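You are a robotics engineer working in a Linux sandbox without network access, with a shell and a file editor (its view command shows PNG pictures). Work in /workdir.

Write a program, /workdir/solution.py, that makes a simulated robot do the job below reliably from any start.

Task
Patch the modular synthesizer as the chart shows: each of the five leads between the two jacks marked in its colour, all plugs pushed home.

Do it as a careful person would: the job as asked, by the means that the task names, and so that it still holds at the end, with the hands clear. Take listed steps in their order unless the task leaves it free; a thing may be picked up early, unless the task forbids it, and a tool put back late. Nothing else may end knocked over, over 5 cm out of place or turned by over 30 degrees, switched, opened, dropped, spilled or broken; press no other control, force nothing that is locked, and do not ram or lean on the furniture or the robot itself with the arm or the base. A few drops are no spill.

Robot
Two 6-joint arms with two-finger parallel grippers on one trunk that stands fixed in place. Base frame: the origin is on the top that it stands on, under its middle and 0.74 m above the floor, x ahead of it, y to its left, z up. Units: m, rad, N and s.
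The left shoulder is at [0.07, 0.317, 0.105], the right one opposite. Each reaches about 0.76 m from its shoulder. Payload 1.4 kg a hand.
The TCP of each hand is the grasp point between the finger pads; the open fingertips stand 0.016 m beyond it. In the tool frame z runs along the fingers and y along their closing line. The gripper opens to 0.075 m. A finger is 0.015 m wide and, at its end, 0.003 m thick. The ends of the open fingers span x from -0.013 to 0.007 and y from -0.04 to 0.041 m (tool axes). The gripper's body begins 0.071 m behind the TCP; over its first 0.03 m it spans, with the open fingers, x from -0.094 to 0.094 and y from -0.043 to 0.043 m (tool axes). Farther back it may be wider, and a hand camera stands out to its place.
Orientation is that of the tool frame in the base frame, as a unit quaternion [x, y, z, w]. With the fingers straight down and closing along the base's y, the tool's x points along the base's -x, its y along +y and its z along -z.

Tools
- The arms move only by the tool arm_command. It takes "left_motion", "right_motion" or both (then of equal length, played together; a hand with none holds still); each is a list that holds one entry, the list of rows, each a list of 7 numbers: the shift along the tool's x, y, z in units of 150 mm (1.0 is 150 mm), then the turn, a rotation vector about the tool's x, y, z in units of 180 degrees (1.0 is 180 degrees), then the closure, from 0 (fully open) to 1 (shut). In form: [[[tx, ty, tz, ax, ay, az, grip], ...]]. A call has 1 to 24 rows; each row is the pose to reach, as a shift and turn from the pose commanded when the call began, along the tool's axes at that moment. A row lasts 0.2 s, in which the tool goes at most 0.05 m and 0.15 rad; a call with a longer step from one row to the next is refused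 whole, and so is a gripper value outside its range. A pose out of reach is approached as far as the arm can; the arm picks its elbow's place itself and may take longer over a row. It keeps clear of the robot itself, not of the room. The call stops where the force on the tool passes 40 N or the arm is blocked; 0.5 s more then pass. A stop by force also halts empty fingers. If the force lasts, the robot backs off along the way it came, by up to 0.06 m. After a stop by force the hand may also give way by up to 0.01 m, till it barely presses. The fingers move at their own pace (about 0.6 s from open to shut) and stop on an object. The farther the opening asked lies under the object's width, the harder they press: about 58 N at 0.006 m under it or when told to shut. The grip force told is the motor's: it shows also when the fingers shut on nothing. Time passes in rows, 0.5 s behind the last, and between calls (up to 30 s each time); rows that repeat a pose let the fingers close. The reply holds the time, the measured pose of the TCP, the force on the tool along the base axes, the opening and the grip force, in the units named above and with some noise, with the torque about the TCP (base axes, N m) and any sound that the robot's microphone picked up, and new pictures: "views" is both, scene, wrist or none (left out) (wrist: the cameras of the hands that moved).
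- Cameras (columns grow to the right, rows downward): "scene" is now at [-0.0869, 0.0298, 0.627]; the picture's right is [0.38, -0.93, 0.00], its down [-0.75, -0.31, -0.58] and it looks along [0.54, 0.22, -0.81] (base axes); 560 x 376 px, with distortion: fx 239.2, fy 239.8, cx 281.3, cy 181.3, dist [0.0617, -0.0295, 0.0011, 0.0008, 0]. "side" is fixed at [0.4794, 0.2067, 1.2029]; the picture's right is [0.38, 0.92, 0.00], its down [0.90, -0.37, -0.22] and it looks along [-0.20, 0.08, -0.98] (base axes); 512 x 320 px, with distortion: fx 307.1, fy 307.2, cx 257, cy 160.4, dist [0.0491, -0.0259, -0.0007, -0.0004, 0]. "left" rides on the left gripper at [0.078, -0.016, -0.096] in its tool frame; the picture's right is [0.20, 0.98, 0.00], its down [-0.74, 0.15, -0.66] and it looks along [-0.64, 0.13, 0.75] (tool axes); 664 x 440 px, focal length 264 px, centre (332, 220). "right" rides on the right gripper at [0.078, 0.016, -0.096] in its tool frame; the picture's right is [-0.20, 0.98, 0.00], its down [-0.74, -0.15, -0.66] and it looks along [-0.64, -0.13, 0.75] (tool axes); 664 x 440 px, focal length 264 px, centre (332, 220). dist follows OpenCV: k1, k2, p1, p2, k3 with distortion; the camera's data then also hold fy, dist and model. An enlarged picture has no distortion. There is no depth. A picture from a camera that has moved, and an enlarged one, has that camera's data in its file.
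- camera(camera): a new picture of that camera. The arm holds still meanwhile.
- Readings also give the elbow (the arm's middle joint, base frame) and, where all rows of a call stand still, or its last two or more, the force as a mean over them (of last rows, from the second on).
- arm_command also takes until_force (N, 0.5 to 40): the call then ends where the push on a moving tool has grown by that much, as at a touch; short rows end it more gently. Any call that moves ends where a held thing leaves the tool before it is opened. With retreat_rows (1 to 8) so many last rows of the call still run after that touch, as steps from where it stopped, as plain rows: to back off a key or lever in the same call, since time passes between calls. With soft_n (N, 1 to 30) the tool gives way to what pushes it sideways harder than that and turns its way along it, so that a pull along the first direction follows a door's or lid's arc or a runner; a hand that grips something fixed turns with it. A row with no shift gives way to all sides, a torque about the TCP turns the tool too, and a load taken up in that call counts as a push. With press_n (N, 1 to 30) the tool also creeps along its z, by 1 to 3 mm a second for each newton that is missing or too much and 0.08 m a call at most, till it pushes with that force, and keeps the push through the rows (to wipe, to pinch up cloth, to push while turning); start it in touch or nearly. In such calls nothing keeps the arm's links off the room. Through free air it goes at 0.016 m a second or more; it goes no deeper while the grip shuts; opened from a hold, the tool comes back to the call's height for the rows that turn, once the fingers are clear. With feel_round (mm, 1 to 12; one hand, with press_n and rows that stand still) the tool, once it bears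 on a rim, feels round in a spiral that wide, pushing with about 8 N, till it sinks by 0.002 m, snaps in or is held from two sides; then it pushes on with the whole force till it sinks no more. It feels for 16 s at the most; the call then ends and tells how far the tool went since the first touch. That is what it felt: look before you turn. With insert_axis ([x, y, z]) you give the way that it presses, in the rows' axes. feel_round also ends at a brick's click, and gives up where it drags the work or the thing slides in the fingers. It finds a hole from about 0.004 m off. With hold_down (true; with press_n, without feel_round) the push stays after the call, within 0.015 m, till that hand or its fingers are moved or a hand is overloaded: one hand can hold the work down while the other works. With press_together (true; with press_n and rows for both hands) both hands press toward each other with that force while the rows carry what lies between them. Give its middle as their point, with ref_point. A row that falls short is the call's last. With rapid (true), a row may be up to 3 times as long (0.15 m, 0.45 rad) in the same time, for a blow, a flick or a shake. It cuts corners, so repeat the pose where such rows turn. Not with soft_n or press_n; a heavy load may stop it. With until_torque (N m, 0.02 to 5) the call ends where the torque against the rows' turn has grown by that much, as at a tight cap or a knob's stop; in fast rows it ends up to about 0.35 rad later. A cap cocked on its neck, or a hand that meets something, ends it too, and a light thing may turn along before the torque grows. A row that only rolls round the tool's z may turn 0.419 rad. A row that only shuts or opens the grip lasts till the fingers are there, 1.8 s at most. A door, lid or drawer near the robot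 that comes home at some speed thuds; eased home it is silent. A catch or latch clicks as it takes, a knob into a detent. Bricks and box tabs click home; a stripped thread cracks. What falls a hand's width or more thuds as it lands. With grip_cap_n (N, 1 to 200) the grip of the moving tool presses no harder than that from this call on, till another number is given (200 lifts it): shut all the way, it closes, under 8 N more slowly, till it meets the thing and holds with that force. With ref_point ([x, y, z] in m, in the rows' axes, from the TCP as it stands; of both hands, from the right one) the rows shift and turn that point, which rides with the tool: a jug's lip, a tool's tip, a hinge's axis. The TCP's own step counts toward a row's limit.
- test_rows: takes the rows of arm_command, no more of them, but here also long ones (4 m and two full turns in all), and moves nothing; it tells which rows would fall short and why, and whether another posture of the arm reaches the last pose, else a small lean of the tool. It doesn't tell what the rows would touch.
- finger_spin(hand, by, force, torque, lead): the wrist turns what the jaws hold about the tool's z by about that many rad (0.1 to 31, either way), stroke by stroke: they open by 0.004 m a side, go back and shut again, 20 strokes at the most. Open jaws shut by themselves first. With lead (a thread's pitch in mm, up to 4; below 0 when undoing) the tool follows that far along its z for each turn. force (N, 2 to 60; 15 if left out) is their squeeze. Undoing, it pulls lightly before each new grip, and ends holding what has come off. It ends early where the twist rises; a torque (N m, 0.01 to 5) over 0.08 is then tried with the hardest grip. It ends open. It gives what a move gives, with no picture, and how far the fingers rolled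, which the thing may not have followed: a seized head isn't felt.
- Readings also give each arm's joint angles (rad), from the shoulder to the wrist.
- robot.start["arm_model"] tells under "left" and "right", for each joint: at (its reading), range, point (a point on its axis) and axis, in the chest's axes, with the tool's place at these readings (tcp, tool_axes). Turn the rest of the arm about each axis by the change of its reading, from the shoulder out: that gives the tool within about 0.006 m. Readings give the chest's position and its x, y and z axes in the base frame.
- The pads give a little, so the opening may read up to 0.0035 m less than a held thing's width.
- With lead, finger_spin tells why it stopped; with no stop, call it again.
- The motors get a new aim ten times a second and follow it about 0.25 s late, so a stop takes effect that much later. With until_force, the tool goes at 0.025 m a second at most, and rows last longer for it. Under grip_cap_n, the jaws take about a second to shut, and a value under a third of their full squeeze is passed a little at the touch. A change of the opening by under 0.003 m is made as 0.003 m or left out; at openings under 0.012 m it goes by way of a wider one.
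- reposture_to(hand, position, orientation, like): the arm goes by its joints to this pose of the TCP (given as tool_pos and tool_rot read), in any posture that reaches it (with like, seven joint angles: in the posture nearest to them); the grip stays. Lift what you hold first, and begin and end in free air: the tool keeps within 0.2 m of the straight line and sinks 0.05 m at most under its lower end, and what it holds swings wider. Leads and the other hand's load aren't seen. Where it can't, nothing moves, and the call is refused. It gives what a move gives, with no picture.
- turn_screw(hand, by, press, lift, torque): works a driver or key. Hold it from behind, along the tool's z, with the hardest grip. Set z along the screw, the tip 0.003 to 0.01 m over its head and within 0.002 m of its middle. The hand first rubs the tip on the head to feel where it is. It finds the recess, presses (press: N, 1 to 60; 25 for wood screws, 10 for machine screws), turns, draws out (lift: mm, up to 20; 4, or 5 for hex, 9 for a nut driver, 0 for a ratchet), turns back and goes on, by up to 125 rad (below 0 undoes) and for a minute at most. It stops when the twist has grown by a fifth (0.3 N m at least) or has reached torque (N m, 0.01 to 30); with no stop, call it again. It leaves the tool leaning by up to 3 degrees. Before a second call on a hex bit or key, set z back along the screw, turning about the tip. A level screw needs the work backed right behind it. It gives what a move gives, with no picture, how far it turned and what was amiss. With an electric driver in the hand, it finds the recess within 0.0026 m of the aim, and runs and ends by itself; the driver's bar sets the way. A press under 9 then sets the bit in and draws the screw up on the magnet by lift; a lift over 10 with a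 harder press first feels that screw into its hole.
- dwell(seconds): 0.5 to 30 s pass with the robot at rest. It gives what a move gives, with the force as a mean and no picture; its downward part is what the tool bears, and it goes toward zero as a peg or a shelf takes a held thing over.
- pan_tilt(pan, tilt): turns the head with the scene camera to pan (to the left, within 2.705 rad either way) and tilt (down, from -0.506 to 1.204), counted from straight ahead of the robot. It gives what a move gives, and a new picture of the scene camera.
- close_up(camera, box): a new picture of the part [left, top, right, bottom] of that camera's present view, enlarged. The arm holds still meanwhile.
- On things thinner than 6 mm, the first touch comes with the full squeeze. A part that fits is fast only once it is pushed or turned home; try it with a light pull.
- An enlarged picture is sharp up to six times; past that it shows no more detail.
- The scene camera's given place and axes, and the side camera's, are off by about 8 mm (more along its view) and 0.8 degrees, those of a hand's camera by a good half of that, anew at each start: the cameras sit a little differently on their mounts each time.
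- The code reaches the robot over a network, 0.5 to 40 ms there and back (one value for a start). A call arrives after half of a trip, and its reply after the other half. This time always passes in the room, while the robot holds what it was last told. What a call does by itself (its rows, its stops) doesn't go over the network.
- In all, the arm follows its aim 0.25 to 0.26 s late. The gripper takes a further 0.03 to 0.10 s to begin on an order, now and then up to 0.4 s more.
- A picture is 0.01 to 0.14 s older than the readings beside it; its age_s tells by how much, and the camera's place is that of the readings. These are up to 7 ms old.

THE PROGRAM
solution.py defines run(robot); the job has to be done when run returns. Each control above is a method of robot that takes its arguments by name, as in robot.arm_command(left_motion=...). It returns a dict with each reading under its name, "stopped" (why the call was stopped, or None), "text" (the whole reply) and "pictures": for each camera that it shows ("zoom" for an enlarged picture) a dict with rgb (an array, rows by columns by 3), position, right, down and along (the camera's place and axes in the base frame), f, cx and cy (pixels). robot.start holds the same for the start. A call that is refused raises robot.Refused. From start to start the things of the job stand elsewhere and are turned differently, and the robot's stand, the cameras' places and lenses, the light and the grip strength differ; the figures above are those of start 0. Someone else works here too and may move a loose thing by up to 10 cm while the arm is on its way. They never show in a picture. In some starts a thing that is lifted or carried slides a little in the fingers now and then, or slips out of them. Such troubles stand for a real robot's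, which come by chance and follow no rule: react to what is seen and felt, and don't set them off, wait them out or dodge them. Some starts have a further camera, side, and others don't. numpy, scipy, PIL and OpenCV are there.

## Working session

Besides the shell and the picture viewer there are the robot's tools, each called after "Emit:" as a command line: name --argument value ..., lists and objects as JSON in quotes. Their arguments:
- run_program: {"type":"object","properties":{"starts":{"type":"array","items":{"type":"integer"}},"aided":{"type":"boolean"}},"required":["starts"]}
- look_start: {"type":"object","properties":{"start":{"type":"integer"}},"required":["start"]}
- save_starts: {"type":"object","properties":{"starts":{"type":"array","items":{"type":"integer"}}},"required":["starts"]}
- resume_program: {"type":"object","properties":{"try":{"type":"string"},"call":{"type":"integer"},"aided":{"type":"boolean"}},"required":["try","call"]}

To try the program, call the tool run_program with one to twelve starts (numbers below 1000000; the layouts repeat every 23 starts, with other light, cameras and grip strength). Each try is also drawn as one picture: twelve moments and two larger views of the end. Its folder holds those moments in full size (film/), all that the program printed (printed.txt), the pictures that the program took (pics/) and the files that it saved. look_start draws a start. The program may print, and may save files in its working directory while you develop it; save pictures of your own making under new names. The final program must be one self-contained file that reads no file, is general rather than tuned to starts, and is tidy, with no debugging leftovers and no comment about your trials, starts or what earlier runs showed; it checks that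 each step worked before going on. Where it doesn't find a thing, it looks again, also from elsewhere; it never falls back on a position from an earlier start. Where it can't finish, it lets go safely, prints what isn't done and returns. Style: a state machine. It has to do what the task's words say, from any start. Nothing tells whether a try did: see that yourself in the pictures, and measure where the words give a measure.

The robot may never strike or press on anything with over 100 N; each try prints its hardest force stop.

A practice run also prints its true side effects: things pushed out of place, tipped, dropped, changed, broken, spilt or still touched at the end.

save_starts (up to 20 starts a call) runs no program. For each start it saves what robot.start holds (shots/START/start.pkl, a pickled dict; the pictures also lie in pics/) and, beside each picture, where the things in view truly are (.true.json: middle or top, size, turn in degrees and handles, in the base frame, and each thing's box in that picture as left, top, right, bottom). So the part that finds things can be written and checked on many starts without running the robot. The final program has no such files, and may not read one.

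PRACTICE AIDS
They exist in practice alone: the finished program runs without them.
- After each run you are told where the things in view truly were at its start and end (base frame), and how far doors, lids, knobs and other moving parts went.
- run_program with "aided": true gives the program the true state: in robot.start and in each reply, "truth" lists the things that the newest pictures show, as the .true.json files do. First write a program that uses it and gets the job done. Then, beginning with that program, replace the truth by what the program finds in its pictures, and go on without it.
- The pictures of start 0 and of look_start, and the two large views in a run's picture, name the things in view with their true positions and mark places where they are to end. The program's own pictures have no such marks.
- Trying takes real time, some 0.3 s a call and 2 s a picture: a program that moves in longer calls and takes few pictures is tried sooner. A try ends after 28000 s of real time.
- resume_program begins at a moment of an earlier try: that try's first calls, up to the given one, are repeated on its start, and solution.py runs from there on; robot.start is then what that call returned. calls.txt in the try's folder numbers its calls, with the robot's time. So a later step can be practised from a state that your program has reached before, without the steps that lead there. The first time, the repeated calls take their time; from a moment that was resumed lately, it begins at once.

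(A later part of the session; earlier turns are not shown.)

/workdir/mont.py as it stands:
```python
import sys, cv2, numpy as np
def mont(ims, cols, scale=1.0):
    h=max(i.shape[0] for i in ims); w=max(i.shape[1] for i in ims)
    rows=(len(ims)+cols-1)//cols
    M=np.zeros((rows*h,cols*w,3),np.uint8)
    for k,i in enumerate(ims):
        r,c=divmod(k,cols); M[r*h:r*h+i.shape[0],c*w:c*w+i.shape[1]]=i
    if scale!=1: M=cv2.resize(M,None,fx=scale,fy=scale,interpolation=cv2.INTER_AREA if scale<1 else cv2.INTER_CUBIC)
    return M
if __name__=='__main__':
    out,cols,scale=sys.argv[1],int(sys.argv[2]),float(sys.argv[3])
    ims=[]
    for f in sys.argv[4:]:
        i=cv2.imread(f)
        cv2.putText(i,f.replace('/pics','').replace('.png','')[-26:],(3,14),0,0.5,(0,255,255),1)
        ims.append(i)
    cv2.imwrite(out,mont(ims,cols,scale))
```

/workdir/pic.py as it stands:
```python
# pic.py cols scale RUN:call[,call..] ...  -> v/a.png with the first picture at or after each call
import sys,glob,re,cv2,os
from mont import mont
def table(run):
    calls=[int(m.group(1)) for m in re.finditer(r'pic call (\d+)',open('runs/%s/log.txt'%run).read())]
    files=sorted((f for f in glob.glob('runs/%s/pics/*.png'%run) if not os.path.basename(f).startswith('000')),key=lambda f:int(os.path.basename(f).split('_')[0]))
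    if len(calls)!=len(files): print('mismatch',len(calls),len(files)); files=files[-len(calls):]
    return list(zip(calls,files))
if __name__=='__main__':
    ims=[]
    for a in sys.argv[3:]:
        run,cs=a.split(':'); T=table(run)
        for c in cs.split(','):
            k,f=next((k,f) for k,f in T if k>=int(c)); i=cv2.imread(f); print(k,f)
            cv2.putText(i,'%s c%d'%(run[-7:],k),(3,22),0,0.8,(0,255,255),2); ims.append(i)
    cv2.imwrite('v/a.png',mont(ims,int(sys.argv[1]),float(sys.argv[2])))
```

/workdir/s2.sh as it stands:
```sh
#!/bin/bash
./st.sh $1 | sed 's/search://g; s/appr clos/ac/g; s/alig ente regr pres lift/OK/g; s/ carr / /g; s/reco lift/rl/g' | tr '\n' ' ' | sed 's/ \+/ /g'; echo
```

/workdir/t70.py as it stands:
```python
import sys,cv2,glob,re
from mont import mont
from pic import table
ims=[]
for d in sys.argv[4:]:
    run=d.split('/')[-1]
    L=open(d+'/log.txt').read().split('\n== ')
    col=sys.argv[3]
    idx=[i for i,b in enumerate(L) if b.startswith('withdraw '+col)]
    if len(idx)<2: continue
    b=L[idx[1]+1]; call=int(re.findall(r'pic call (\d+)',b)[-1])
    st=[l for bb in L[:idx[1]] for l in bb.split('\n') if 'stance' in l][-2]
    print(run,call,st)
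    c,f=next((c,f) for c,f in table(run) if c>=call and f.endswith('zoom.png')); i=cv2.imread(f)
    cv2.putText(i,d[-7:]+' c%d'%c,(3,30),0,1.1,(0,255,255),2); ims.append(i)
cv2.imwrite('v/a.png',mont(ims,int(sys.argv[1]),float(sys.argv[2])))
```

Emit:
run_program --starts '[94,102,109,115,116,124,126,135,137]'

```text
start 94: the program ran to its end; ended at 217 s after 205 calls; force stops 0; side effects: none; picture: runs/060_start94/film.png
truly, at the start (base frame, m): red patch lead middle [0.288, 0.696, 0.003]; red patch plug middle [0.3, 0.571, 0.007], turned 178.0 degrees; red patch plug middle [0.26, 0.574, 0.007], turned 178.0 degrees; yellow patch lead middle [0.201, -0.286, 0.003]; yellow patch plug middle [0.252, -0.172, 0.007], turned -31.0 degrees; yellow patch plug middle [0.286, -0.194, 0.007], turned -32.0 degrees; green patch lead middle [0.481, 0.741, 0.003]; green patch plug middle [0.455, 0.617, 0.007], turned 152.0 degrees; green patch plug middle [0.421, 0.637, 0.007], turned 151.0 degrees; blue patch lead middle [0.34, -0.217, 0.003]; blue patch plug middle [0.324, -0.094, 0.007], turned 0.0 degrees; blue patch plug middle [0.364, -0.095, 0.007], turned 0.0 degrees; purple patch lead middle [0.469, -0.289, 0.003]; purple patch plug middle [0.416, -0.175, 0.007], turned 18.0 degrees; purple patch plug middle [0.455, -0.165, 0.007], turned 17.0 degrees; modular synthesizer middle [0.239, 0.204, 0.04], turned -91.0 degrees
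truly, at the end (base frame, m): red patch lead middle [0.288, 0.696, 0.003]; red patch plug middle [0.3, 0.571, 0.007], turned 178.0 degrees; red patch plug middle [0.26, 0.574, 0.007], turned 178.0 degrees; yellow patch lead middle [0.236, 0.279, 0.144]; yellow patch plug middle [0.213, 0.205, 0.074], turned -114.0 degrees; yellow patch plug middle [0.17, 0.268, 0.074], turned 51.0 degrees; green patch lead middle [0.481, 0.741, 0.003]; green patch plug middle [0.455, 0.617, 0.007], turned 152.0 degrees; green patch plug middle [0.421, 0.637, 0.007], turned 151.0 degrees; blue patch lead middle [0.34, -0.217, 0.003]; blue patch plug middle [0.324, -0.094, 0.007], turned -1.0 degrees; blue patch plug middle [0.364, -0.095, 0.007], turned -2.0 degrees; purple patch lead middle [0.469, -0.289, 0.003]; purple patch plug middle [0.416, -0.175, 0.007], turned 18.0 degrees; purple patch plug middle [0.455, -0.165, 0.007], turned 17.0 degrees; patch chart middle [0.426, 0.25, 0.144], turned -90.0 degrees
seated 2 home 2 hitches 0

start 102: the program ran to its end; ended at 207 s after 206 calls; force stops 0; side effects: ms yellow lead is still touched; picture: runs/060_start102/film.png
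truly, at the start (base frame, m): red patch lead middle [0.301, 0.762, 0.003]; red patch plug middle [0.286, 0.637, 0.007], turned 167.0 degrees; red patch plug middle [0.248, 0.649, 0.007], turned 164.0 degrees; yellow patch lead middle [0.308, -0.192, 0.003]; yellow patch plug middle [0.25, -0.082, 0.007], turned 20.0 degrees; yellow patch plug middle [0.288, -0.069, 0.007], turned 21.0 degrees; green patch lead middle [0.376, 0.8, 0.003]; green patch plug middle [0.397, 0.678, 0.007], turned -177.0 degrees; green patch plug middle [0.357, 0.676, 0.007], turned -177.0 degrees; blue patch lead middle [0.371, -0.299, 0.003]; blue patch plug middle [0.347, -0.174, 0.007], turned -88.0 degrees; blue patch plug middle [0.386, -0.177, 0.007], turned 2.0 degrees; purple patch lead middle [0.473, -0.269, 0.005]; purple patch plug middle [0.444, -0.149, 0.007], turned -166.0 degrees; purple patch plug middle [0.485, -0.151, 0.008], turned -102.0 degrees; maple block middle [0.66, -0.04, 0.135], turned 90.0 degrees
truly, at the end (base frame, m): red patch lead middle [0.301, 0.762, 0.003]; red patch plug middle [0.286, 0.637, 0.007], turned 167.0 degrees; red patch plug middle [0.248, 0.649, 0.007], turned 164.0 degrees; yellow patch lead middle [0.142, 0.28, 0.144]; yellow patch plug middle [0.205, 0.232, 0.074], turned -83.0 degrees; yellow patch plug middle [0.157, 0.291, 0.074], turned -35.0 degrees; green patch lead middle [0.376, 0.8, 0.003]; green patch plug middle [0.397, 0.678, 0.007], turned -177.0 degrees; green patch plug middle [0.357, 0.676, 0.007], turned -177.0 degrees; blue patch lead middle [0.371, -0.299, 0.003]; blue patch plug middle [0.347, -0.174, 0.007], turned 5.0 degrees; blue patch plug middle [0.386, -0.177, 0.007], turned 1.0 degrees; purple patch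 lead middle [0.473, -0.269, 0.005]; purple patch plug middle [0.444, -0.149, 0.007], turned -166.0 degrees; purple patch plug middle [0.485, -0.151, 0.008], turned -102.0 degrees; patch chart middle [0.433, 0.262, 0.144], turned -90.0 degrees
seated 2 home 2 hitches 0

start 109: the program ran to its end; ended at 218 s after 218 calls; force stops 0; side effects: none; picture: runs/060_start109/film.png
truly, at the start (base frame, m): red patch lead middle [0.308, 0.838, 0.004]; red patch plug middle [0.286, 0.714, 0.007], turned -13.0 degrees; red patch plug middle [0.248, 0.729, 0.007], turned -19.0 degrees; yellow patch lead middle [0.283, -0.188, 0.003]; yellow patch plug middle [0.238, -0.071, 0.007], turned 14.0 degrees; yellow patch plug middle [0.277, -0.063, 0.007], turned 13.0 degrees; green patch lead middle [0.375, 0.83, 0.01]; green patch plug middle [0.428, 0.722, 0.007], turned -150.0 degrees; green patch plug middle [0.386, 0.706, 0.007], turned -178.0 degrees; blue patch lead middle [0.413, -0.103, 0.003]; blue patch plug middle [0.377, 0.005, 0.007], turned 27.0 degrees; blue patch plug middle [0.413, 0.023, 0.007], turned 27.0 degrees; purple patch lead middle [0.486, -0.211, 0.003]; purple patch plug middle [0.429, -0.1, 0.007], turned 107.0 degrees; purple patch plug middle [0.467, -0.087, 0.007], turned 20.0 degrees; modular synthesizer middle [0.233, 0.325, 0.04], turned -95.0 degrees
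truly, at the end (base frame, m): red patch lead middle [0.308, 0.838, 0.004]; red patch plug middle [0.286, 0.714, 0.007], turned -13.0 degrees; red patch plug middle [0.248, 0.729, 0.007], turned -19.0 degrees; yellow patch lead middle [0.197, 0.359, 0.112]; yellow patch plug middle [0.169, 0.393, 0.074], turned 158.0 degrees; yellow patch plug middle [0.208, 0.327, 0.074], turned -54.0 degrees; green patch lead middle [0.375, 0.83, 0.01]; green patch plug middle [0.428, 0.722, 0.007], turned -150.0 degrees; green patch plug middle [0.386, 0.706, 0.007], turned -178.0 degrees; blue patch lead middle [0.413, -0.103, 0.003]; blue patch plug middle [0.377, 0.005, 0.007], turned 27.0 degrees; blue patch plug middle [0.413, 0.023, 0.007], turned 27.0 degrees; purple patch lead middle [0.486, -0.211, 0.003]; purple patch plug middle [0.429, -0.1, 0.007], turned 107.0 degrees; purple patch plug middle [0.467, -0.087, 0.007], turned 20.0 degrees; patch chart middle [0.434, 0.3, 0.144], turned -90.0 degrees
seated 2 home 2 hitches 0

start 115: the program ran to its end; ended at 218 s after 208 calls; force stops 0; side effects: none; picture: runs/060_start115/film.png
truly, at the start (base frame, m): red patch lead middle [0.25, 0.752, 0.003]; red patch plug middle [0.289, 0.633, 0.007], turned -169.0 degrees; red patch plug middle [0.249, 0.627, 0.007], turned -169.0 degrees; yellow patch lead middle [0.272, -0.258, 0.003]; yellow patch plug middle [0.257, -0.134, 0.007], turned 0.0 degrees; yellow patch plug middle [0.297, -0.136, 0.007], turned -1.0 degrees; green patch lead middle [0.371, 0.716, 0.003]; green patch plug middle [0.412, 0.597, 0.007], turned -168.0 degrees; green patch plug middle [0.373, 0.591, 0.007], turned -168.0 degrees; blue patch lead middle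 [0.383, -0.141, 0.003]; blue patch plug middle [0.339, -0.024, 0.007], turned 14.0 degrees; blue patch plug middle [0.378, -0.016, 0.007], turned 15.0 degrees; purple patch lead middle [0.5, -0.245, 0.003]; purple patch plug middle [0.421, -0.148, 0.007], turned -152.0 degrees; purple patch plug middle [0.455, -0.129, 0.007], turned 29.0 degrees; modular synthesizer middle [0.23, 0.317, 0.04], turned -92.0 degrees
truly, at the end (base frame, m): red patch lead middle [0.25, 0.752, 0.003]; red patch plug middle [0.289, 0.633, 0.007], turned -169.0 degrees; red patch plug middle [0.249, 0.627, 0.007], turned -169.0 degrees; yellow patch lead middle [0.181, 0.398, 0.114]; yellow patch plug middle [0.204, 0.318, 0.074], turned -53.0 degrees; yellow patch plug middle [0.162, 0.382, 0.074], turned -169.0 degrees; green patch lead middle [0.371, 0.716, 0.003]; green patch plug middle [0.412, 0.597, 0.007], turned -168.0 degrees; green patch plug middle [0.373, 0.591, 0.007], turned -168.0 degrees; blue patch lead middle [0.383, -0.141, 0.003]; blue patch plug middle [0.339, -0.024, 0.007], turned 12.0 degrees; blue patch plug middle [0.378, -0.016, 0.007], turned 15.0 degrees; purple patch lead middle [0.5, -0.245, 0.003]; purple patch plug middle [0.421, -0.148, 0.007], turned -152.0 degrees; purple patch plug middle [0.455, -0.129, 0.007], turned 29.0 degrees; patch chart middle [0.43, 0.303, 0.144], turned -88.0 degrees
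seated 2 home 2 hitches 0

start 116: the program ran to its end; ended at 209 s after 197 calls; force stops 0; side effects: none; picture: runs/060_start116/film.png
truly, at the start (base frame, m): red patch lead middle [0.346, 0.647, 0.003]; red patch plug middle [0.417, 0.544, 0.007], turned -153.0 degrees; red patch plug middle [0.381, 0.527, 0.007], turned -153.0 degrees; yellow patch lead middle [0.288, -0.19, 0.003]; yellow patch plug middle [0.27, -0.066, 0.007], turned 1.0 degrees; yellow patch plug middle [0.31, -0.067, 0.007], turned 1.0 degrees; green patch lead middle [0.438, 0.762, 0.003]; green patch plug middle [0.441, 0.637, 0.007], turned 174.0 degrees; green patch plug middle [0.401, 0.643, 0.007], turned 174.0 degrees; blue patch lead middle [0.391, -0.151, 0.003]; blue patch plug middle [0.419, -0.029, 0.007], turned -20.0 degrees; blue patch plug middle [0.456, -0.044, 0.007], turned -20.0 degrees; purple patch lead middle [0.504, -0.278, 0.002]; purple patch plug middle [0.425, -0.182, 0.007], turned -170.0 degrees; purple patch plug middle [0.459, -0.162, 0.007], turned 29.0 degrees; modular synthesizer middle [0.24, 0.276, 0.04], turned -95.0 degrees
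truly, at the end (base frame, m): red patch lead middle [0.346, 0.647, 0.003]; red patch plug middle [0.417, 0.544, 0.007], turned -153.0 degrees; red patch plug middle [0.381, 0.527, 0.007], turned -153.0 degrees; yellow patch lead middle [0.2, 0.362, 0.113]; yellow patch plug middle [0.214, 0.279, 0.074], turned -85.0 degrees; yellow patch plug middle [0.176, 0.344, 0.074], turned 177.0 degrees; green patch lead middle [0.438, 0.762, 0.003]; green patch plug middle [0.441, 0.637, 0.007], turned 174.0 degrees; green patch plug middle [0.401, 0.643, 0.007], turned 174.0 degrees; blue patch lead middle [0.391, -0.151, 0.003]; blue patch plug middle [0.419, -0.029, 0.007], turned -20.0 degrees; blue patch plug middle [0.456, -0.044, 0.007], turned -20.0 degrees; purple patch lead middle [0.504, -0.278, 0.002]; purple patch plug middle [0.425, -0.182, 0.007], turned -170.0 degrees; purple patch plug middle [0.459, -0.162, 0.007], turned 29.0 degrees; patch chart middle [0.434, 0.25, 0.144], turned -90.0 degrees
seated 2 home 2 hitches 0

start 124: the program ran to its end; ended at 247 s after 227 calls; force stops 0; side effects: none; picture: runs/060_start124/film.png
truly, at the start (base frame, m): red patch lead middle [0.242, 0.728, 0.003]; red patch plug middle [0.285, 0.611, 0.007], turned -167.0 degrees; red patch plug middle [0.246, 0.603, 0.007], turned -167.0 degrees; yellow patch lead middle [0.3, -0.201, 0.003]; yellow patch plug middle [0.267, -0.08, 0.007], turned 8.0 degrees; yellow patch plug middle [0.307, -0.076, 0.007], turned 8.0 degrees; green patch lead middle [0.416, 0.731, 0.003]; green patch plug middle [0.379, 0.611, 0.007], turned 155.0 degrees; green patch plug middle [0.343, 0.629, 0.007], turned 156.0 degrees; blue patch lead middle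 [0.364, -0.245, 0.003]; blue patch plug middle [0.346, -0.122, 0.007], turned 1.0 degrees; blue patch plug middle [0.386, -0.122, 0.007], turned 1.0 degrees; purple patch lead middle [0.425, -0.289, 0.003]; purple patch plug middle [0.432, -0.164, 0.007], turned -10.0 degrees; purple patch plug middle [0.471, -0.173, 0.007], turned -11.0 degrees; modular synthesizer middle [0.236, 0.28, 0.04], turned -86.0 degrees
truly, at the end (base frame, m): red patch lead middle [0.242, 0.728, 0.003]; red patch plug middle [0.285, 0.611, 0.007], turned -167.0 degrees; red patch plug middle [0.246, 0.603, 0.007], turned -167.0 degrees; yellow patch lead middle [0.16, 0.354, 0.113]; yellow patch plug middle [0.21, 0.279, 0.074], turned -78.0 degrees; yellow patch plug middle [0.162, 0.338, 0.074], turned -101.0 degrees; green patch lead middle [0.416, 0.731, 0.003]; green patch plug middle [0.379, 0.611, 0.007], turned 155.0 degrees; green patch plug middle [0.343, 0.629, 0.007], turned 156.0 degrees; blue patch lead middle [0.364, -0.245, 0.003]; blue patch plug middle [0.346, -0.122, 0.007], turned 1.0 degrees; blue patch plug middle [0.386, -0.122, 0.007], turned 1.0 degrees; purple patch lead middle [0.425, -0.289, 0.003]; purple patch plug middle [0.432, -0.164, 0.007], turned -10.0 degrees; purple patch plug middle [0.471, -0.173, 0.007], turned -11.0 degrees; patch chart middle [0.432, 0.283, 0.144], turned -90.0 degrees
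seated 2 home 2 hitches 0

start 126: the program ran to its end; ended at 216 s after 202 calls; force stops 0; side effects: none; picture: runs/060_start126/film.png
truly, at the start (base frame, m): red patch lead middle [0.306, 0.738, 0.003]; red patch plug middle [0.274, 0.617, 0.007], turned 158.0 degrees; red patch plug middle [0.237, 0.633, 0.007], turned 158.0 degrees; yellow patch lead middle [0.201, -0.226, 0.003]; yellow patch plug middle [0.249, -0.111, 0.007], turned -30.0 degrees; yellow patch plug middle [0.283, -0.132, 0.007], turned -30.0 degrees; green patch lead middle [0.381, 0.671, 0.003]; green patch plug middle [0.458, 0.573, 0.007], turned -149.0 degrees; green patch plug middle [0.423, 0.554, 0.007], turned -149.0 degrees; blue patch lead middle [0.365, -0.149, 0.003]; blue patch plug middle [0.397, -0.028, 0.007], turned -22.0 degrees; blue patch plug middle [0.434, -0.044, 0.007], turned -22.0 degrees; purple patch lead middle [0.412, -0.298, 0.003]; purple patch plug middle [0.419, -0.174, 0.007], turned -11.0 degrees; purple patch plug middle [0.458, -0.182, 0.007], turned -11.0 degrees; modular synthesizer middle [0.237, 0.276, 0.04], turned -84.0 degrees
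truly, at the end (base frame, m): red patch lead middle [0.306, 0.738, 0.003]; red patch plug middle [0.274, 0.617, 0.007], turned 158.0 degrees; red patch plug middle [0.237, 0.633, 0.007], turned 158.0 degrees; yellow patch lead middle [0.158, 0.344, 0.115]; yellow patch plug middle [0.211, 0.274, 0.074], turned -85.0 degrees; yellow patch plug middle [0.161, 0.331, 0.074], turned -138.0 degrees; green patch lead middle [0.381, 0.671, 0.003]; green patch plug middle [0.458, 0.573, 0.007], turned -149.0 degrees; green patch plug middle [0.423, 0.554, 0.007], turned -149.0 degrees; blue patch lead middle [0.367, -0.149, 0.003]; blue patch plug middle [0.402, -0.029, 0.007], turned -22.0 degrees; blue patch plug middle [0.434, -0.044, 0.007], turned -24.0 degrees; purple patch lead middle [0.412, -0.298, 0.003]; purple patch plug middle [0.419, -0.174, 0.007], turned -11.0 degrees; purple patch plug middle [0.458, -0.182, 0.007], turned -11.0 degrees; patch chart middle [0.439, 0.249, 0.144], turned -88.0 degrees
seated 2 home 2 hitches 0

start 135: the program ran to its end; ended at 229 s after 219 calls; force stops 0; side effects: none; picture: runs/060_start135/film.png
truly, at the start (base frame, m): red patch lead middle [0.27, 0.766, 0.003]; red patch plug middle [0.282, 0.641, 0.007], turned 178.0 degrees; red patch plug middle [0.242, 0.643, 0.007], turned 179.0 degrees; yellow patch lead middle [0.309, -0.251, 0.004]; yellow patch plug middle [0.25, -0.14, 0.007], turned 22.0 degrees; yellow patch plug middle [0.279, -0.131, 0.007], turned 15.0 degrees; green patch lead middle [0.457, 0.687, 0.003]; green patch plug middle [0.453, 0.562, 0.007], turned 171.0 degrees; green patch plug middle [0.414, 0.569, 0.007], turned 171.0 degrees; blue patch lead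 middle [0.35, -0.258, 0.004]; blue patch plug middle [0.347, -0.137, 0.007], turned 1.0 degrees; blue patch plug middle [0.386, -0.136, 0.007], turned 162.0 degrees; purple patch lead middle [0.486, -0.146, 0.003]; purple patch plug middle [0.432, -0.033, 0.007], turned 18.0 degrees; purple patch plug middle [0.471, -0.022, 0.007], turned 18.0 degrees; modular synthesizer middle [0.229, 0.221, 0.04], turned -86.0 degrees
truly, at the end (base frame, m): red patch lead middle [0.27, 0.766, 0.003]; red patch plug middle [0.282, 0.641, 0.007], turned 178.0 degrees; red patch plug middle [0.242, 0.643, 0.007], turned 179.0 degrees; yellow patch lead middle [0.141, 0.214, 0.104]; yellow patch plug middle [0.203, 0.219, 0.074], turned -88.0 degrees; yellow patch plug middle [0.155, 0.278, 0.074], turned -135.0 degrees; green patch lead middle [0.457, 0.687, 0.003]; green patch plug middle [0.453, 0.562, 0.007], turned 171.0 degrees; green patch plug middle [0.414, 0.569, 0.007], turned 171.0 degrees; blue patch lead middle [0.137, 0.103, 0.056]; blue patch plug middle [0.196, -0.002, 0.026], turned 49.0 degrees; blue patch plug middle [0.163, 0.002, 0.007], turned 25.0 degrees; purple patch lead middle [0.486, -0.146, 0.003]; purple patch plug middle [0.432, -0.033, 0.007], turned 18.0 degrees; purple patch plug middle [0.471, -0.022, 0.007], turned 18.0 degrees; patch chart middle [0.428, 0.269, 0.144], turned -90.0 degrees
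seated 2 home 2 hitches 0

start 137: the program ran to its end; ended at 206 s after 197 calls; force stops 0; side effects: none; picture: runs/060_start137/film.png
truly, at the start (base frame, m): red patch lead middle [0.234, 0.796, 0.003]; red patch plug middle [0.294, 0.685, 0.007], turned -159.0 degrees; red patch plug middle [0.256, 0.672, 0.007], turned -159.0 degrees; yellow patch lead middle [0.301, -0.231, 0.003]; yellow patch plug middle [0.248, -0.117, 0.007], turned 17.0 degrees; yellow patch plug middle [0.287, -0.107, 0.007], turned 17.0 degrees; green patch lead middle [0.372, 0.692, 0.003]; green patch plug middle [0.36, 0.568, 0.007], turned 167.0 degrees; green patch plug middle [0.321, 0.578, 0.007], turned 167.0 degrees; blue patch lead middle [0.374, -0.292, 0.003]; blue patch plug middle [0.333, -0.174, 0.007], turned 12.0 degrees; blue patch plug middle [0.373, -0.168, 0.007], turned 12.0 degrees; purple patch lead middle [0.412, -0.148, 0.003]; purple patch plug middle [0.38, -0.028, 0.007], turned 8.0 degrees; purple patch plug middle [0.419, -0.024, 0.007], turned 7.0 degrees; modular synthesizer middle [0.247, 0.206, 0.04], turned -91.0 degrees
truly, at the end (base frame, m): red patch lead middle [0.234, 0.796, 0.003]; red patch plug middle [0.294, 0.685, 0.007], turned -159.0 degrees; red patch plug middle [0.256, 0.672, 0.007], turned -159.0 degrees; yellow patch lead middle [0.231, 0.283, 0.114]; yellow patch plug middle [0.221, 0.207, 0.074], turned -81.0 degrees; yellow patch plug middle [0.178, 0.27, 0.074], turned 140.0 degrees; green patch lead middle [0.372, 0.692, 0.003]; green patch plug middle [0.36, 0.568, 0.007], turned 167.0 degrees; green patch plug middle [0.321, 0.578, 0.007], turned 167.0 degrees; blue patch lead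 middle [0.374, -0.292, 0.003]; blue patch plug middle [0.333, -0.174, 0.007], turned 12.0 degrees; blue patch plug middle [0.373, -0.168, 0.007], turned 12.0 degrees; purple patch lead middle [0.412, -0.148, 0.003]; purple patch plug middle [0.38, -0.028, 0.007], turned 5.0 degrees; purple patch plug middle [0.419, -0.024, 0.007], turned 7.0 degrees; patch chart middle [0.434, 0.25, 0.144], turned -90.0 degrees
seated 2 home 2 hitches 0
```

```bash
cd /workdir; python3 t83.py runs/060_* ; python3 t70.py 5 0.7 yellow runs/060_*; for r in runs/060_*; do ./s2.sh ${r#runs/}; done
```

```text
060_start94 F r0.115 out-16 w0 128 stance 123 (bearing 107, at end 106) w157 rmin 0.114 far 0.129 at 48 z0.15 (foot at 153 0.147) n68
060_start137 F r0.123 out-15 w0 135 stance 123 (bearing 108, at end 108) w168 rmin 0.124 far 0.125 at 54 z0.10 (foot at 155 0.153) n68
060_start116 F r0.122 out19 w0 139 stance 124 (bearing 143, at end 151) w208 rmin 0.123 far 0.117 at 79 z0.09 (foot at 182 0.134) n68
060_start115 F r0.131 out38 w0 136 stance 116 (bearing 155, at end 155) w211 rmin 0.133 far 0.111 at 86 z0.09 (foot at 201 0.134) n68
060_start109 F r0.143 out39 w0 134 stance 116 (bearing 156, at end 156) w210 rmin 0.139 far 0.077 at 287 z0.12 (foot at 204 0.142) n68
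060_start135 F r0.098 out-10 w0 137 stance 208 (bearing 197, at end 196) w255 rmin 0.086 far 0.113 at 234 z0.08 (foot at 158 0.129) n68
060_start102 F r0.101 out-1 w0 141 stance 207 (bearing 206, at end 207) w271 rmin 0.035 far 0.096 at 176 z0.15 (foot at 166 0.129) n68
060_start126 F r0.103 out15 w0 122 stance 207 (bearing 223, at end 223) w273 rmin 0.091 far 0.117 at 120 z0.09 (foot at 179 0.123) n68
060_start124 F r0.113 out19 w0 131 stance 208 (bearing 227, at end 227) w283 rmin 0.106 far 0.117 at 118 z0.09 (foot at 183 0.130) n68
060_start102 165       stance (1, 2) r0.093 pitch0 1.12 -153
060_start109 174       stance (1, 2) r0.135 pitch0 0.54 156
060_start115 165       stance (1, 2) r0.123 pitch3 0.59 155
060_start116 160       stance (1, 2) r0.114 pitch4 0.59 143
060_start124 185       stance (1, 2) r0.105 pitch0 0.80 -132
060_start126 163       stance (1, 2) r0.095 pitch-2 0.90 -136
060_start135 184       stance (1, 2) r0.090 pitch0 1.17 -162
060_start137 160       stance (1, 2) r0.115 pitch0 0.49 108
060_start94 168       stance (1, 2) r0.107 pitch-1 0.68 107
surv [4] yellow ac turn23 turn45 take51 OK [78] yellow ac turn93 turn118 take129 OK tidy 
surv [4] yellow ac turn23 turn51 take59 OK [86] yellow ac turn104 turn132 take142 OK tidy 
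surv [6] yellow ac turn26 turn47 take56 OK [83] yellow ac turn99 turn122 take132 OK tidy 
surv [4] yellow ac turn25 turn48 take56 OK [82] yellow ac turn97 turn116 take126 OK tidy 
surv [4] yellow ac turn23 turn46 take53 OK [83] yellow ac lay_97 ac turn120 turn142 take154 OK tidy 
surv [4] yellow ac turn24 turn47 take53 OK [80] yellow ac turn95 turn117 take129 OK tidy 
surv [4] yellow ac lay_16 ac turn43 turn63 take70 OK [99] yellow ac turn115 turn140 take150 OK tidy 
surv [5] yellow ac turn25 turn48 take54 OK [80] yellow ac turn95 turn120 take129 OK tidy 
surv [5] yellow ac turn25 turn52 take61 OK [88] yellow ac turn104 turn126 take134 OK tidy 
```

View /workdir/v/a.png

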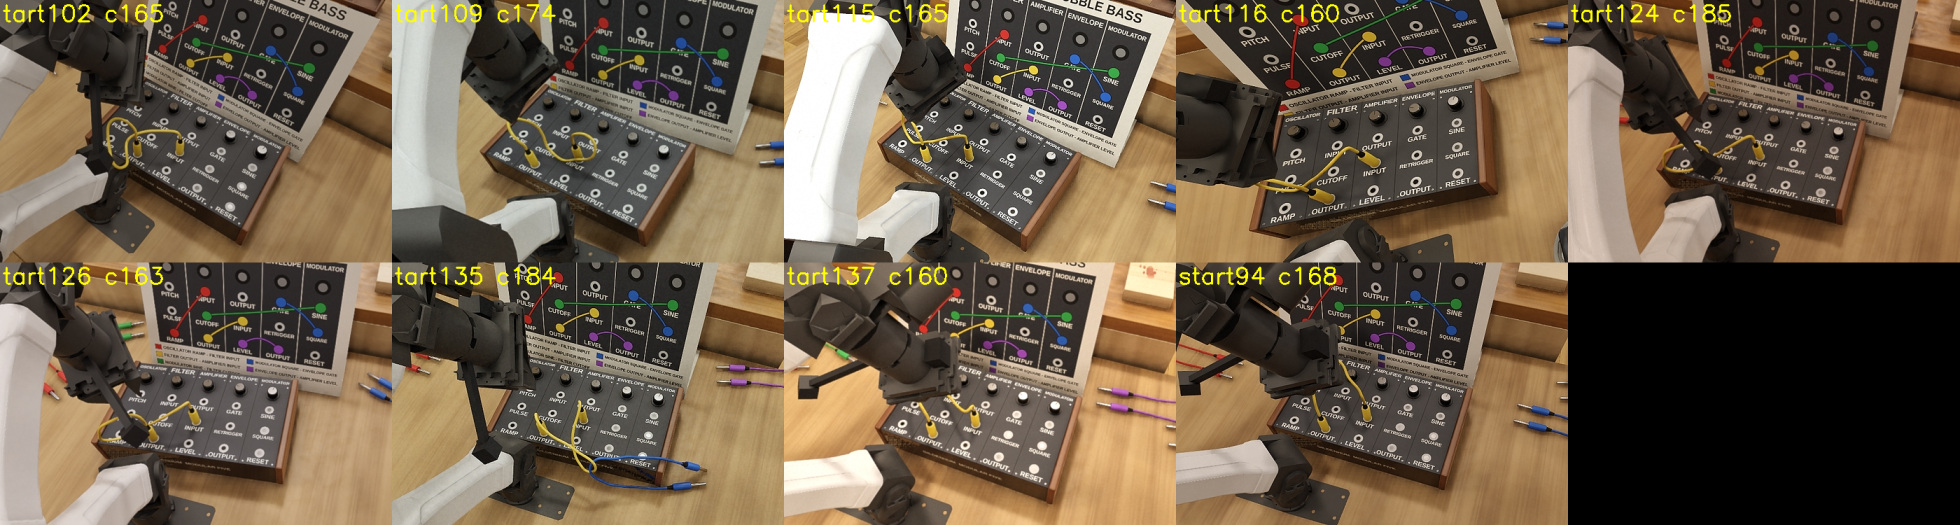

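```bash
cd /workdir; python3 t83.py runs/055_* 2>&1 | tail -14; echo; python3 t83.py runs/054_* | tail -14; echo; python3 t83.py runs/058_* 2>&1| tail; python3 t83.py runs/048_* 2>&1 | tail -12
```

```text
055_start95 F r0.123 out-17 w0 127 stance 124 (bearing 106, at end 106) w153 rmin 0.040 far 0.128 at 171 z0.15 (foot at 154 0.156) n68
055_start94 F r0.116 out-16 w0 127 stance 123 (bearing 107, at end 107) w155 rmin 0.081 far 0.081 at 180 z0.08 (foot at 154 0.147) n68
055_start137 F r0.123 out-15 w0 135 stance 124 (bearing 108, at end 108) w167 rmin 0.053 far 0.110 at 168 z0.08 (foot at 155 0.153) n58
055_start130 F r0.124 out14 w0 132 stance 124 (bearing 138, at end 138) w195 rmin 0.077 far 0.066 at 179 z0.13 (foot at 180 0.143) n68
055_start116 F r0.122 out19 w0 132 stance 124 (bearing 143, at end 151) w201 rmin 0.034 far 0.115 at 169 z0.16 (foot at 182 0.134) n48
055_start115 F r0.131 out38 w0 145 stance 116 (bearing 155, at end 155) w216 rmin 0.030 far 0.112 at 190 z0.19 (foot at 201 0.134) n62
055_start109 F r0.142 out40 w0 142 stance 116 (bearing 157, at end 157) w219 rmin 0.048 far 0.115 at 185 z0.16 (foot at 204 0.141) n52
055_start135 F r0.098 out-11 w0 135 stance 208 (bearing 196, at end 197) w252 rmin 0.082 far 0.100 at 58 z0.08 (foot at 158 0.130) n68
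055_start96 F r0.104 out-4 w0 124 stance 207 (bearing 203, at end 203) w255 rmin 0.093 far 0.114 at 239 z0.09 (foot at 163 0.133) n68
055_start102 F r0.101 out-1 w0 149 stance 207 (bearing 206, at end 207) w275 rmin 0.059 far 0.119 at 193 z0.16 (foot at 166 0.129) n57
055_start126 F r0.103 out16 w0 133 stance 208 (bearing 224, at end 224) w285 rmin 0.073 far 0.104 at 216 z0.20 (foot at 179 0.123) n68
055_start124 F r0.112 out19 w0 131 stance 207 (bearing 227, at end 227) w284 rmin 0.051 far 0.123 at 209 z0.18 (foot at 183 0.130) n68

054_start137 F r0.123 out-15 w0 139 stance 123 (bearing 108, at end 108) w172 rmin 0.123 far 0.041 at 118 z0.13 (foot at 155 0.153) n8
054_start130 F r0.122 out15 w0 118 stance 124 (bearing 139, at end 140) w182 rmin 0.083 far 0.084 at 215 z0.09 (foot at 181 0.140) n34
054_start116 F r0.122 out19 w0 139 stance 124 (bearing 143, at end 143) w208 rmin 0.042 far 0.105 at 197 z0.06 (foot at 183 0.134) n33
054_start115 F r0.131 out38 w0 136 stance 117 (bearing 155, at end 155) w207 rmin 0.072 far 0.113 at 169 z0.10 (foot at 201 0.134) n43
054_start122 b r0.099 out-21 w0 134 stance 207 (bearing 186, at end 186) w236 rmin 0.084 far 0.101 at 45 z0.11 (foot at 149 0.133) n54
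054_start135 F r0.098 out-11 w0 133 stance 208 (bearing 197, at end 197) w256 rmin 0.099 far 0.114 at 224 z0.07 (foot at 158 0.129) n35
054_start127 b r0.113 out-8 w0 134 stance 208 (bearing 199, at end 199) w263 rmin 0.095 far 0.105 at 59 z0.08 (foot at 159 0.142) n64
054_start131 b r0.114 out14 w0 125 stance 207 (bearing 222, at end 222) w275 rmin 0.099 far 0.061 at 130 z0.12 (foot at 179 0.132) n53
054_start126 F r0.103 out16 w0 122 stance 207 (bearing 224, at end 223) w275 rmin 0.101 far 0.043 at 127 z0.11 (foot at 179 0.124) n5
054_start133 b r0.119 out18 w0 125 stance 207 (bearing 226, at end 227) w275 rmin 0.112 far 0.042 at 132 z0.13 (foot at 182 0.134) n8
054_start124 F r0.112 out19 w0 131 stance 207 (bearing 227, at end 227) w284 rmin 0.053 far 0.113 at 214 z0.09 (foot at 183 0.130) n52
054_start136 b r0.110 out22 w0 133 stance 207 (bearing 230, at end 230) w286 rmin 0.091 far 0.105 at 62 z0.09 (foot at 185 0.124) n64

058_start94 F r0.115 out-16 w0 127 stance 215 (bearing 198, at end 198) w255 rmin 0.094 far 0.098 at 216 z0.16 (foot at 154 0.147) n68
058_start137 F r0.122 out-15 w0 132 stance 215 (bearing 199, at end 199) w260 rmin 0.054 far 0.122 at 174 z0.09 (foot at 155 0.153) n68
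058_start95 F r0.123 out-17 w0 117 stance 229 (bearing 211, at end 211) w14 rmin 0.094 far 0.116 at 203 z0.08 (foot at 154 0.155) n68
058_start130 F r0.122 out15 w0 129 stance 208 (bearing 223, at end 223) w285 rmin 0.081 far 0.111 at 139 z0.08 (foot at 180 0.140) n68
058_start116 F r0.122 out19 w0 138 stance 208 (bearing 227, at end 227) w295 rmin 0.046 far 0.118 at 202 z0.19 (foot at 183 0.134) n68
058_start124 F r0.112 out20 w0 132 stance 207 (bearing 228, at end 228) w285 rmin 0.047 far 0.126 at 207 z0.17 (foot at 183 0.130) n68
058_start115 F r0.132 out38 w0 144 stance 201 (bearing 239, at end 239) w302 rmin 0.020 far 0.120 at 209 z0.19 (foot at 201 0.134) n68
058_start109 F r0.143 out39 w0 136 stance 200 (bearing 240, at end 240) w302 rmin 0.067 far 0.086 at 224 z0.23 (foot at 204 0.142) n68
048_start100 b r0.142 out30 w0 146 stance 24 (bearing 55, at end 165) w-5 rmin 0.142 far 0.041 at 307 z0.12 (foot at 196 0.151) n10
048_start95 F r0.123 out-17 w0 136 stance 124 (bearing 106, at end 106) w153 rmin 0.057 far 0.103 at 165 z0.12 (foot at 154 0.155) n44
048_start94 F r0.116 out-16 w0 134 stance 123 (bearing 107, at end 107) w156 rmin 0.082 far 0.079 at 183 z0.08 (foot at 153 0.147) n37
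048_start105 b r0.125 out15 w0 139 stance 124 (bearing 139, at end 140) w196 rmin 0.108 far 0.079 at 278 z0.11 (foot at 181 0.143) n8
048_start109 F r0.143 out39 w0 149 stance 116 (bearing 156, at end 157) w218 rmin 0.061 far 0.099 at 181 z0.07 (foot at 204 0.142) n64
048_start111 b r0.101 out-22 w0 139 stance 207 (bearing 185, at end 185) w233 rmin 0.101 far 0.039 at 309 z0.11 (foot at 150 0.136) n6
048_start99 b r0.103 out-22 w0 138 stance 207 (bearing 185, at end 186) w238 rmin 0.094 far 0.075 at 34 z0.10 (foot at 148 0.136) n67
048_start96 F r0.104 out-4 w0 133 stance 207 (bearing 203, at end 203) w258 rmin 0.107 far 0.040 at 311 z0.12 (foot at 163 0.133) n8
048_start102 F r0.101 out-1 w0 148 stance 207 (bearing 206, at end 207) w271 rmin 0.052 far 0.123 at 191 z0.16 (foot at 166 0.129) n68
048_start106 b r0.099 out21 w0 131 stance 207 (bearing 229, at end 229) w-86 rmin 0.082 far 0.098 at 74 z0.08 (foot at 182 0.116) n33
048_start98 b r0.107 out21 w0 132 stance 208 (bearing 229, at end 229) w280 rmin 0.084 far 0.092 at 101 z0.08 (foot at 184 0.124) n31
048_start97 b r0.122 out29 w0 132 stance 208 (bearing 237, at end 237) w284 rmin 0.120 far 0.040 at 302 z0.11 (foot at 192 0.131) n7
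```

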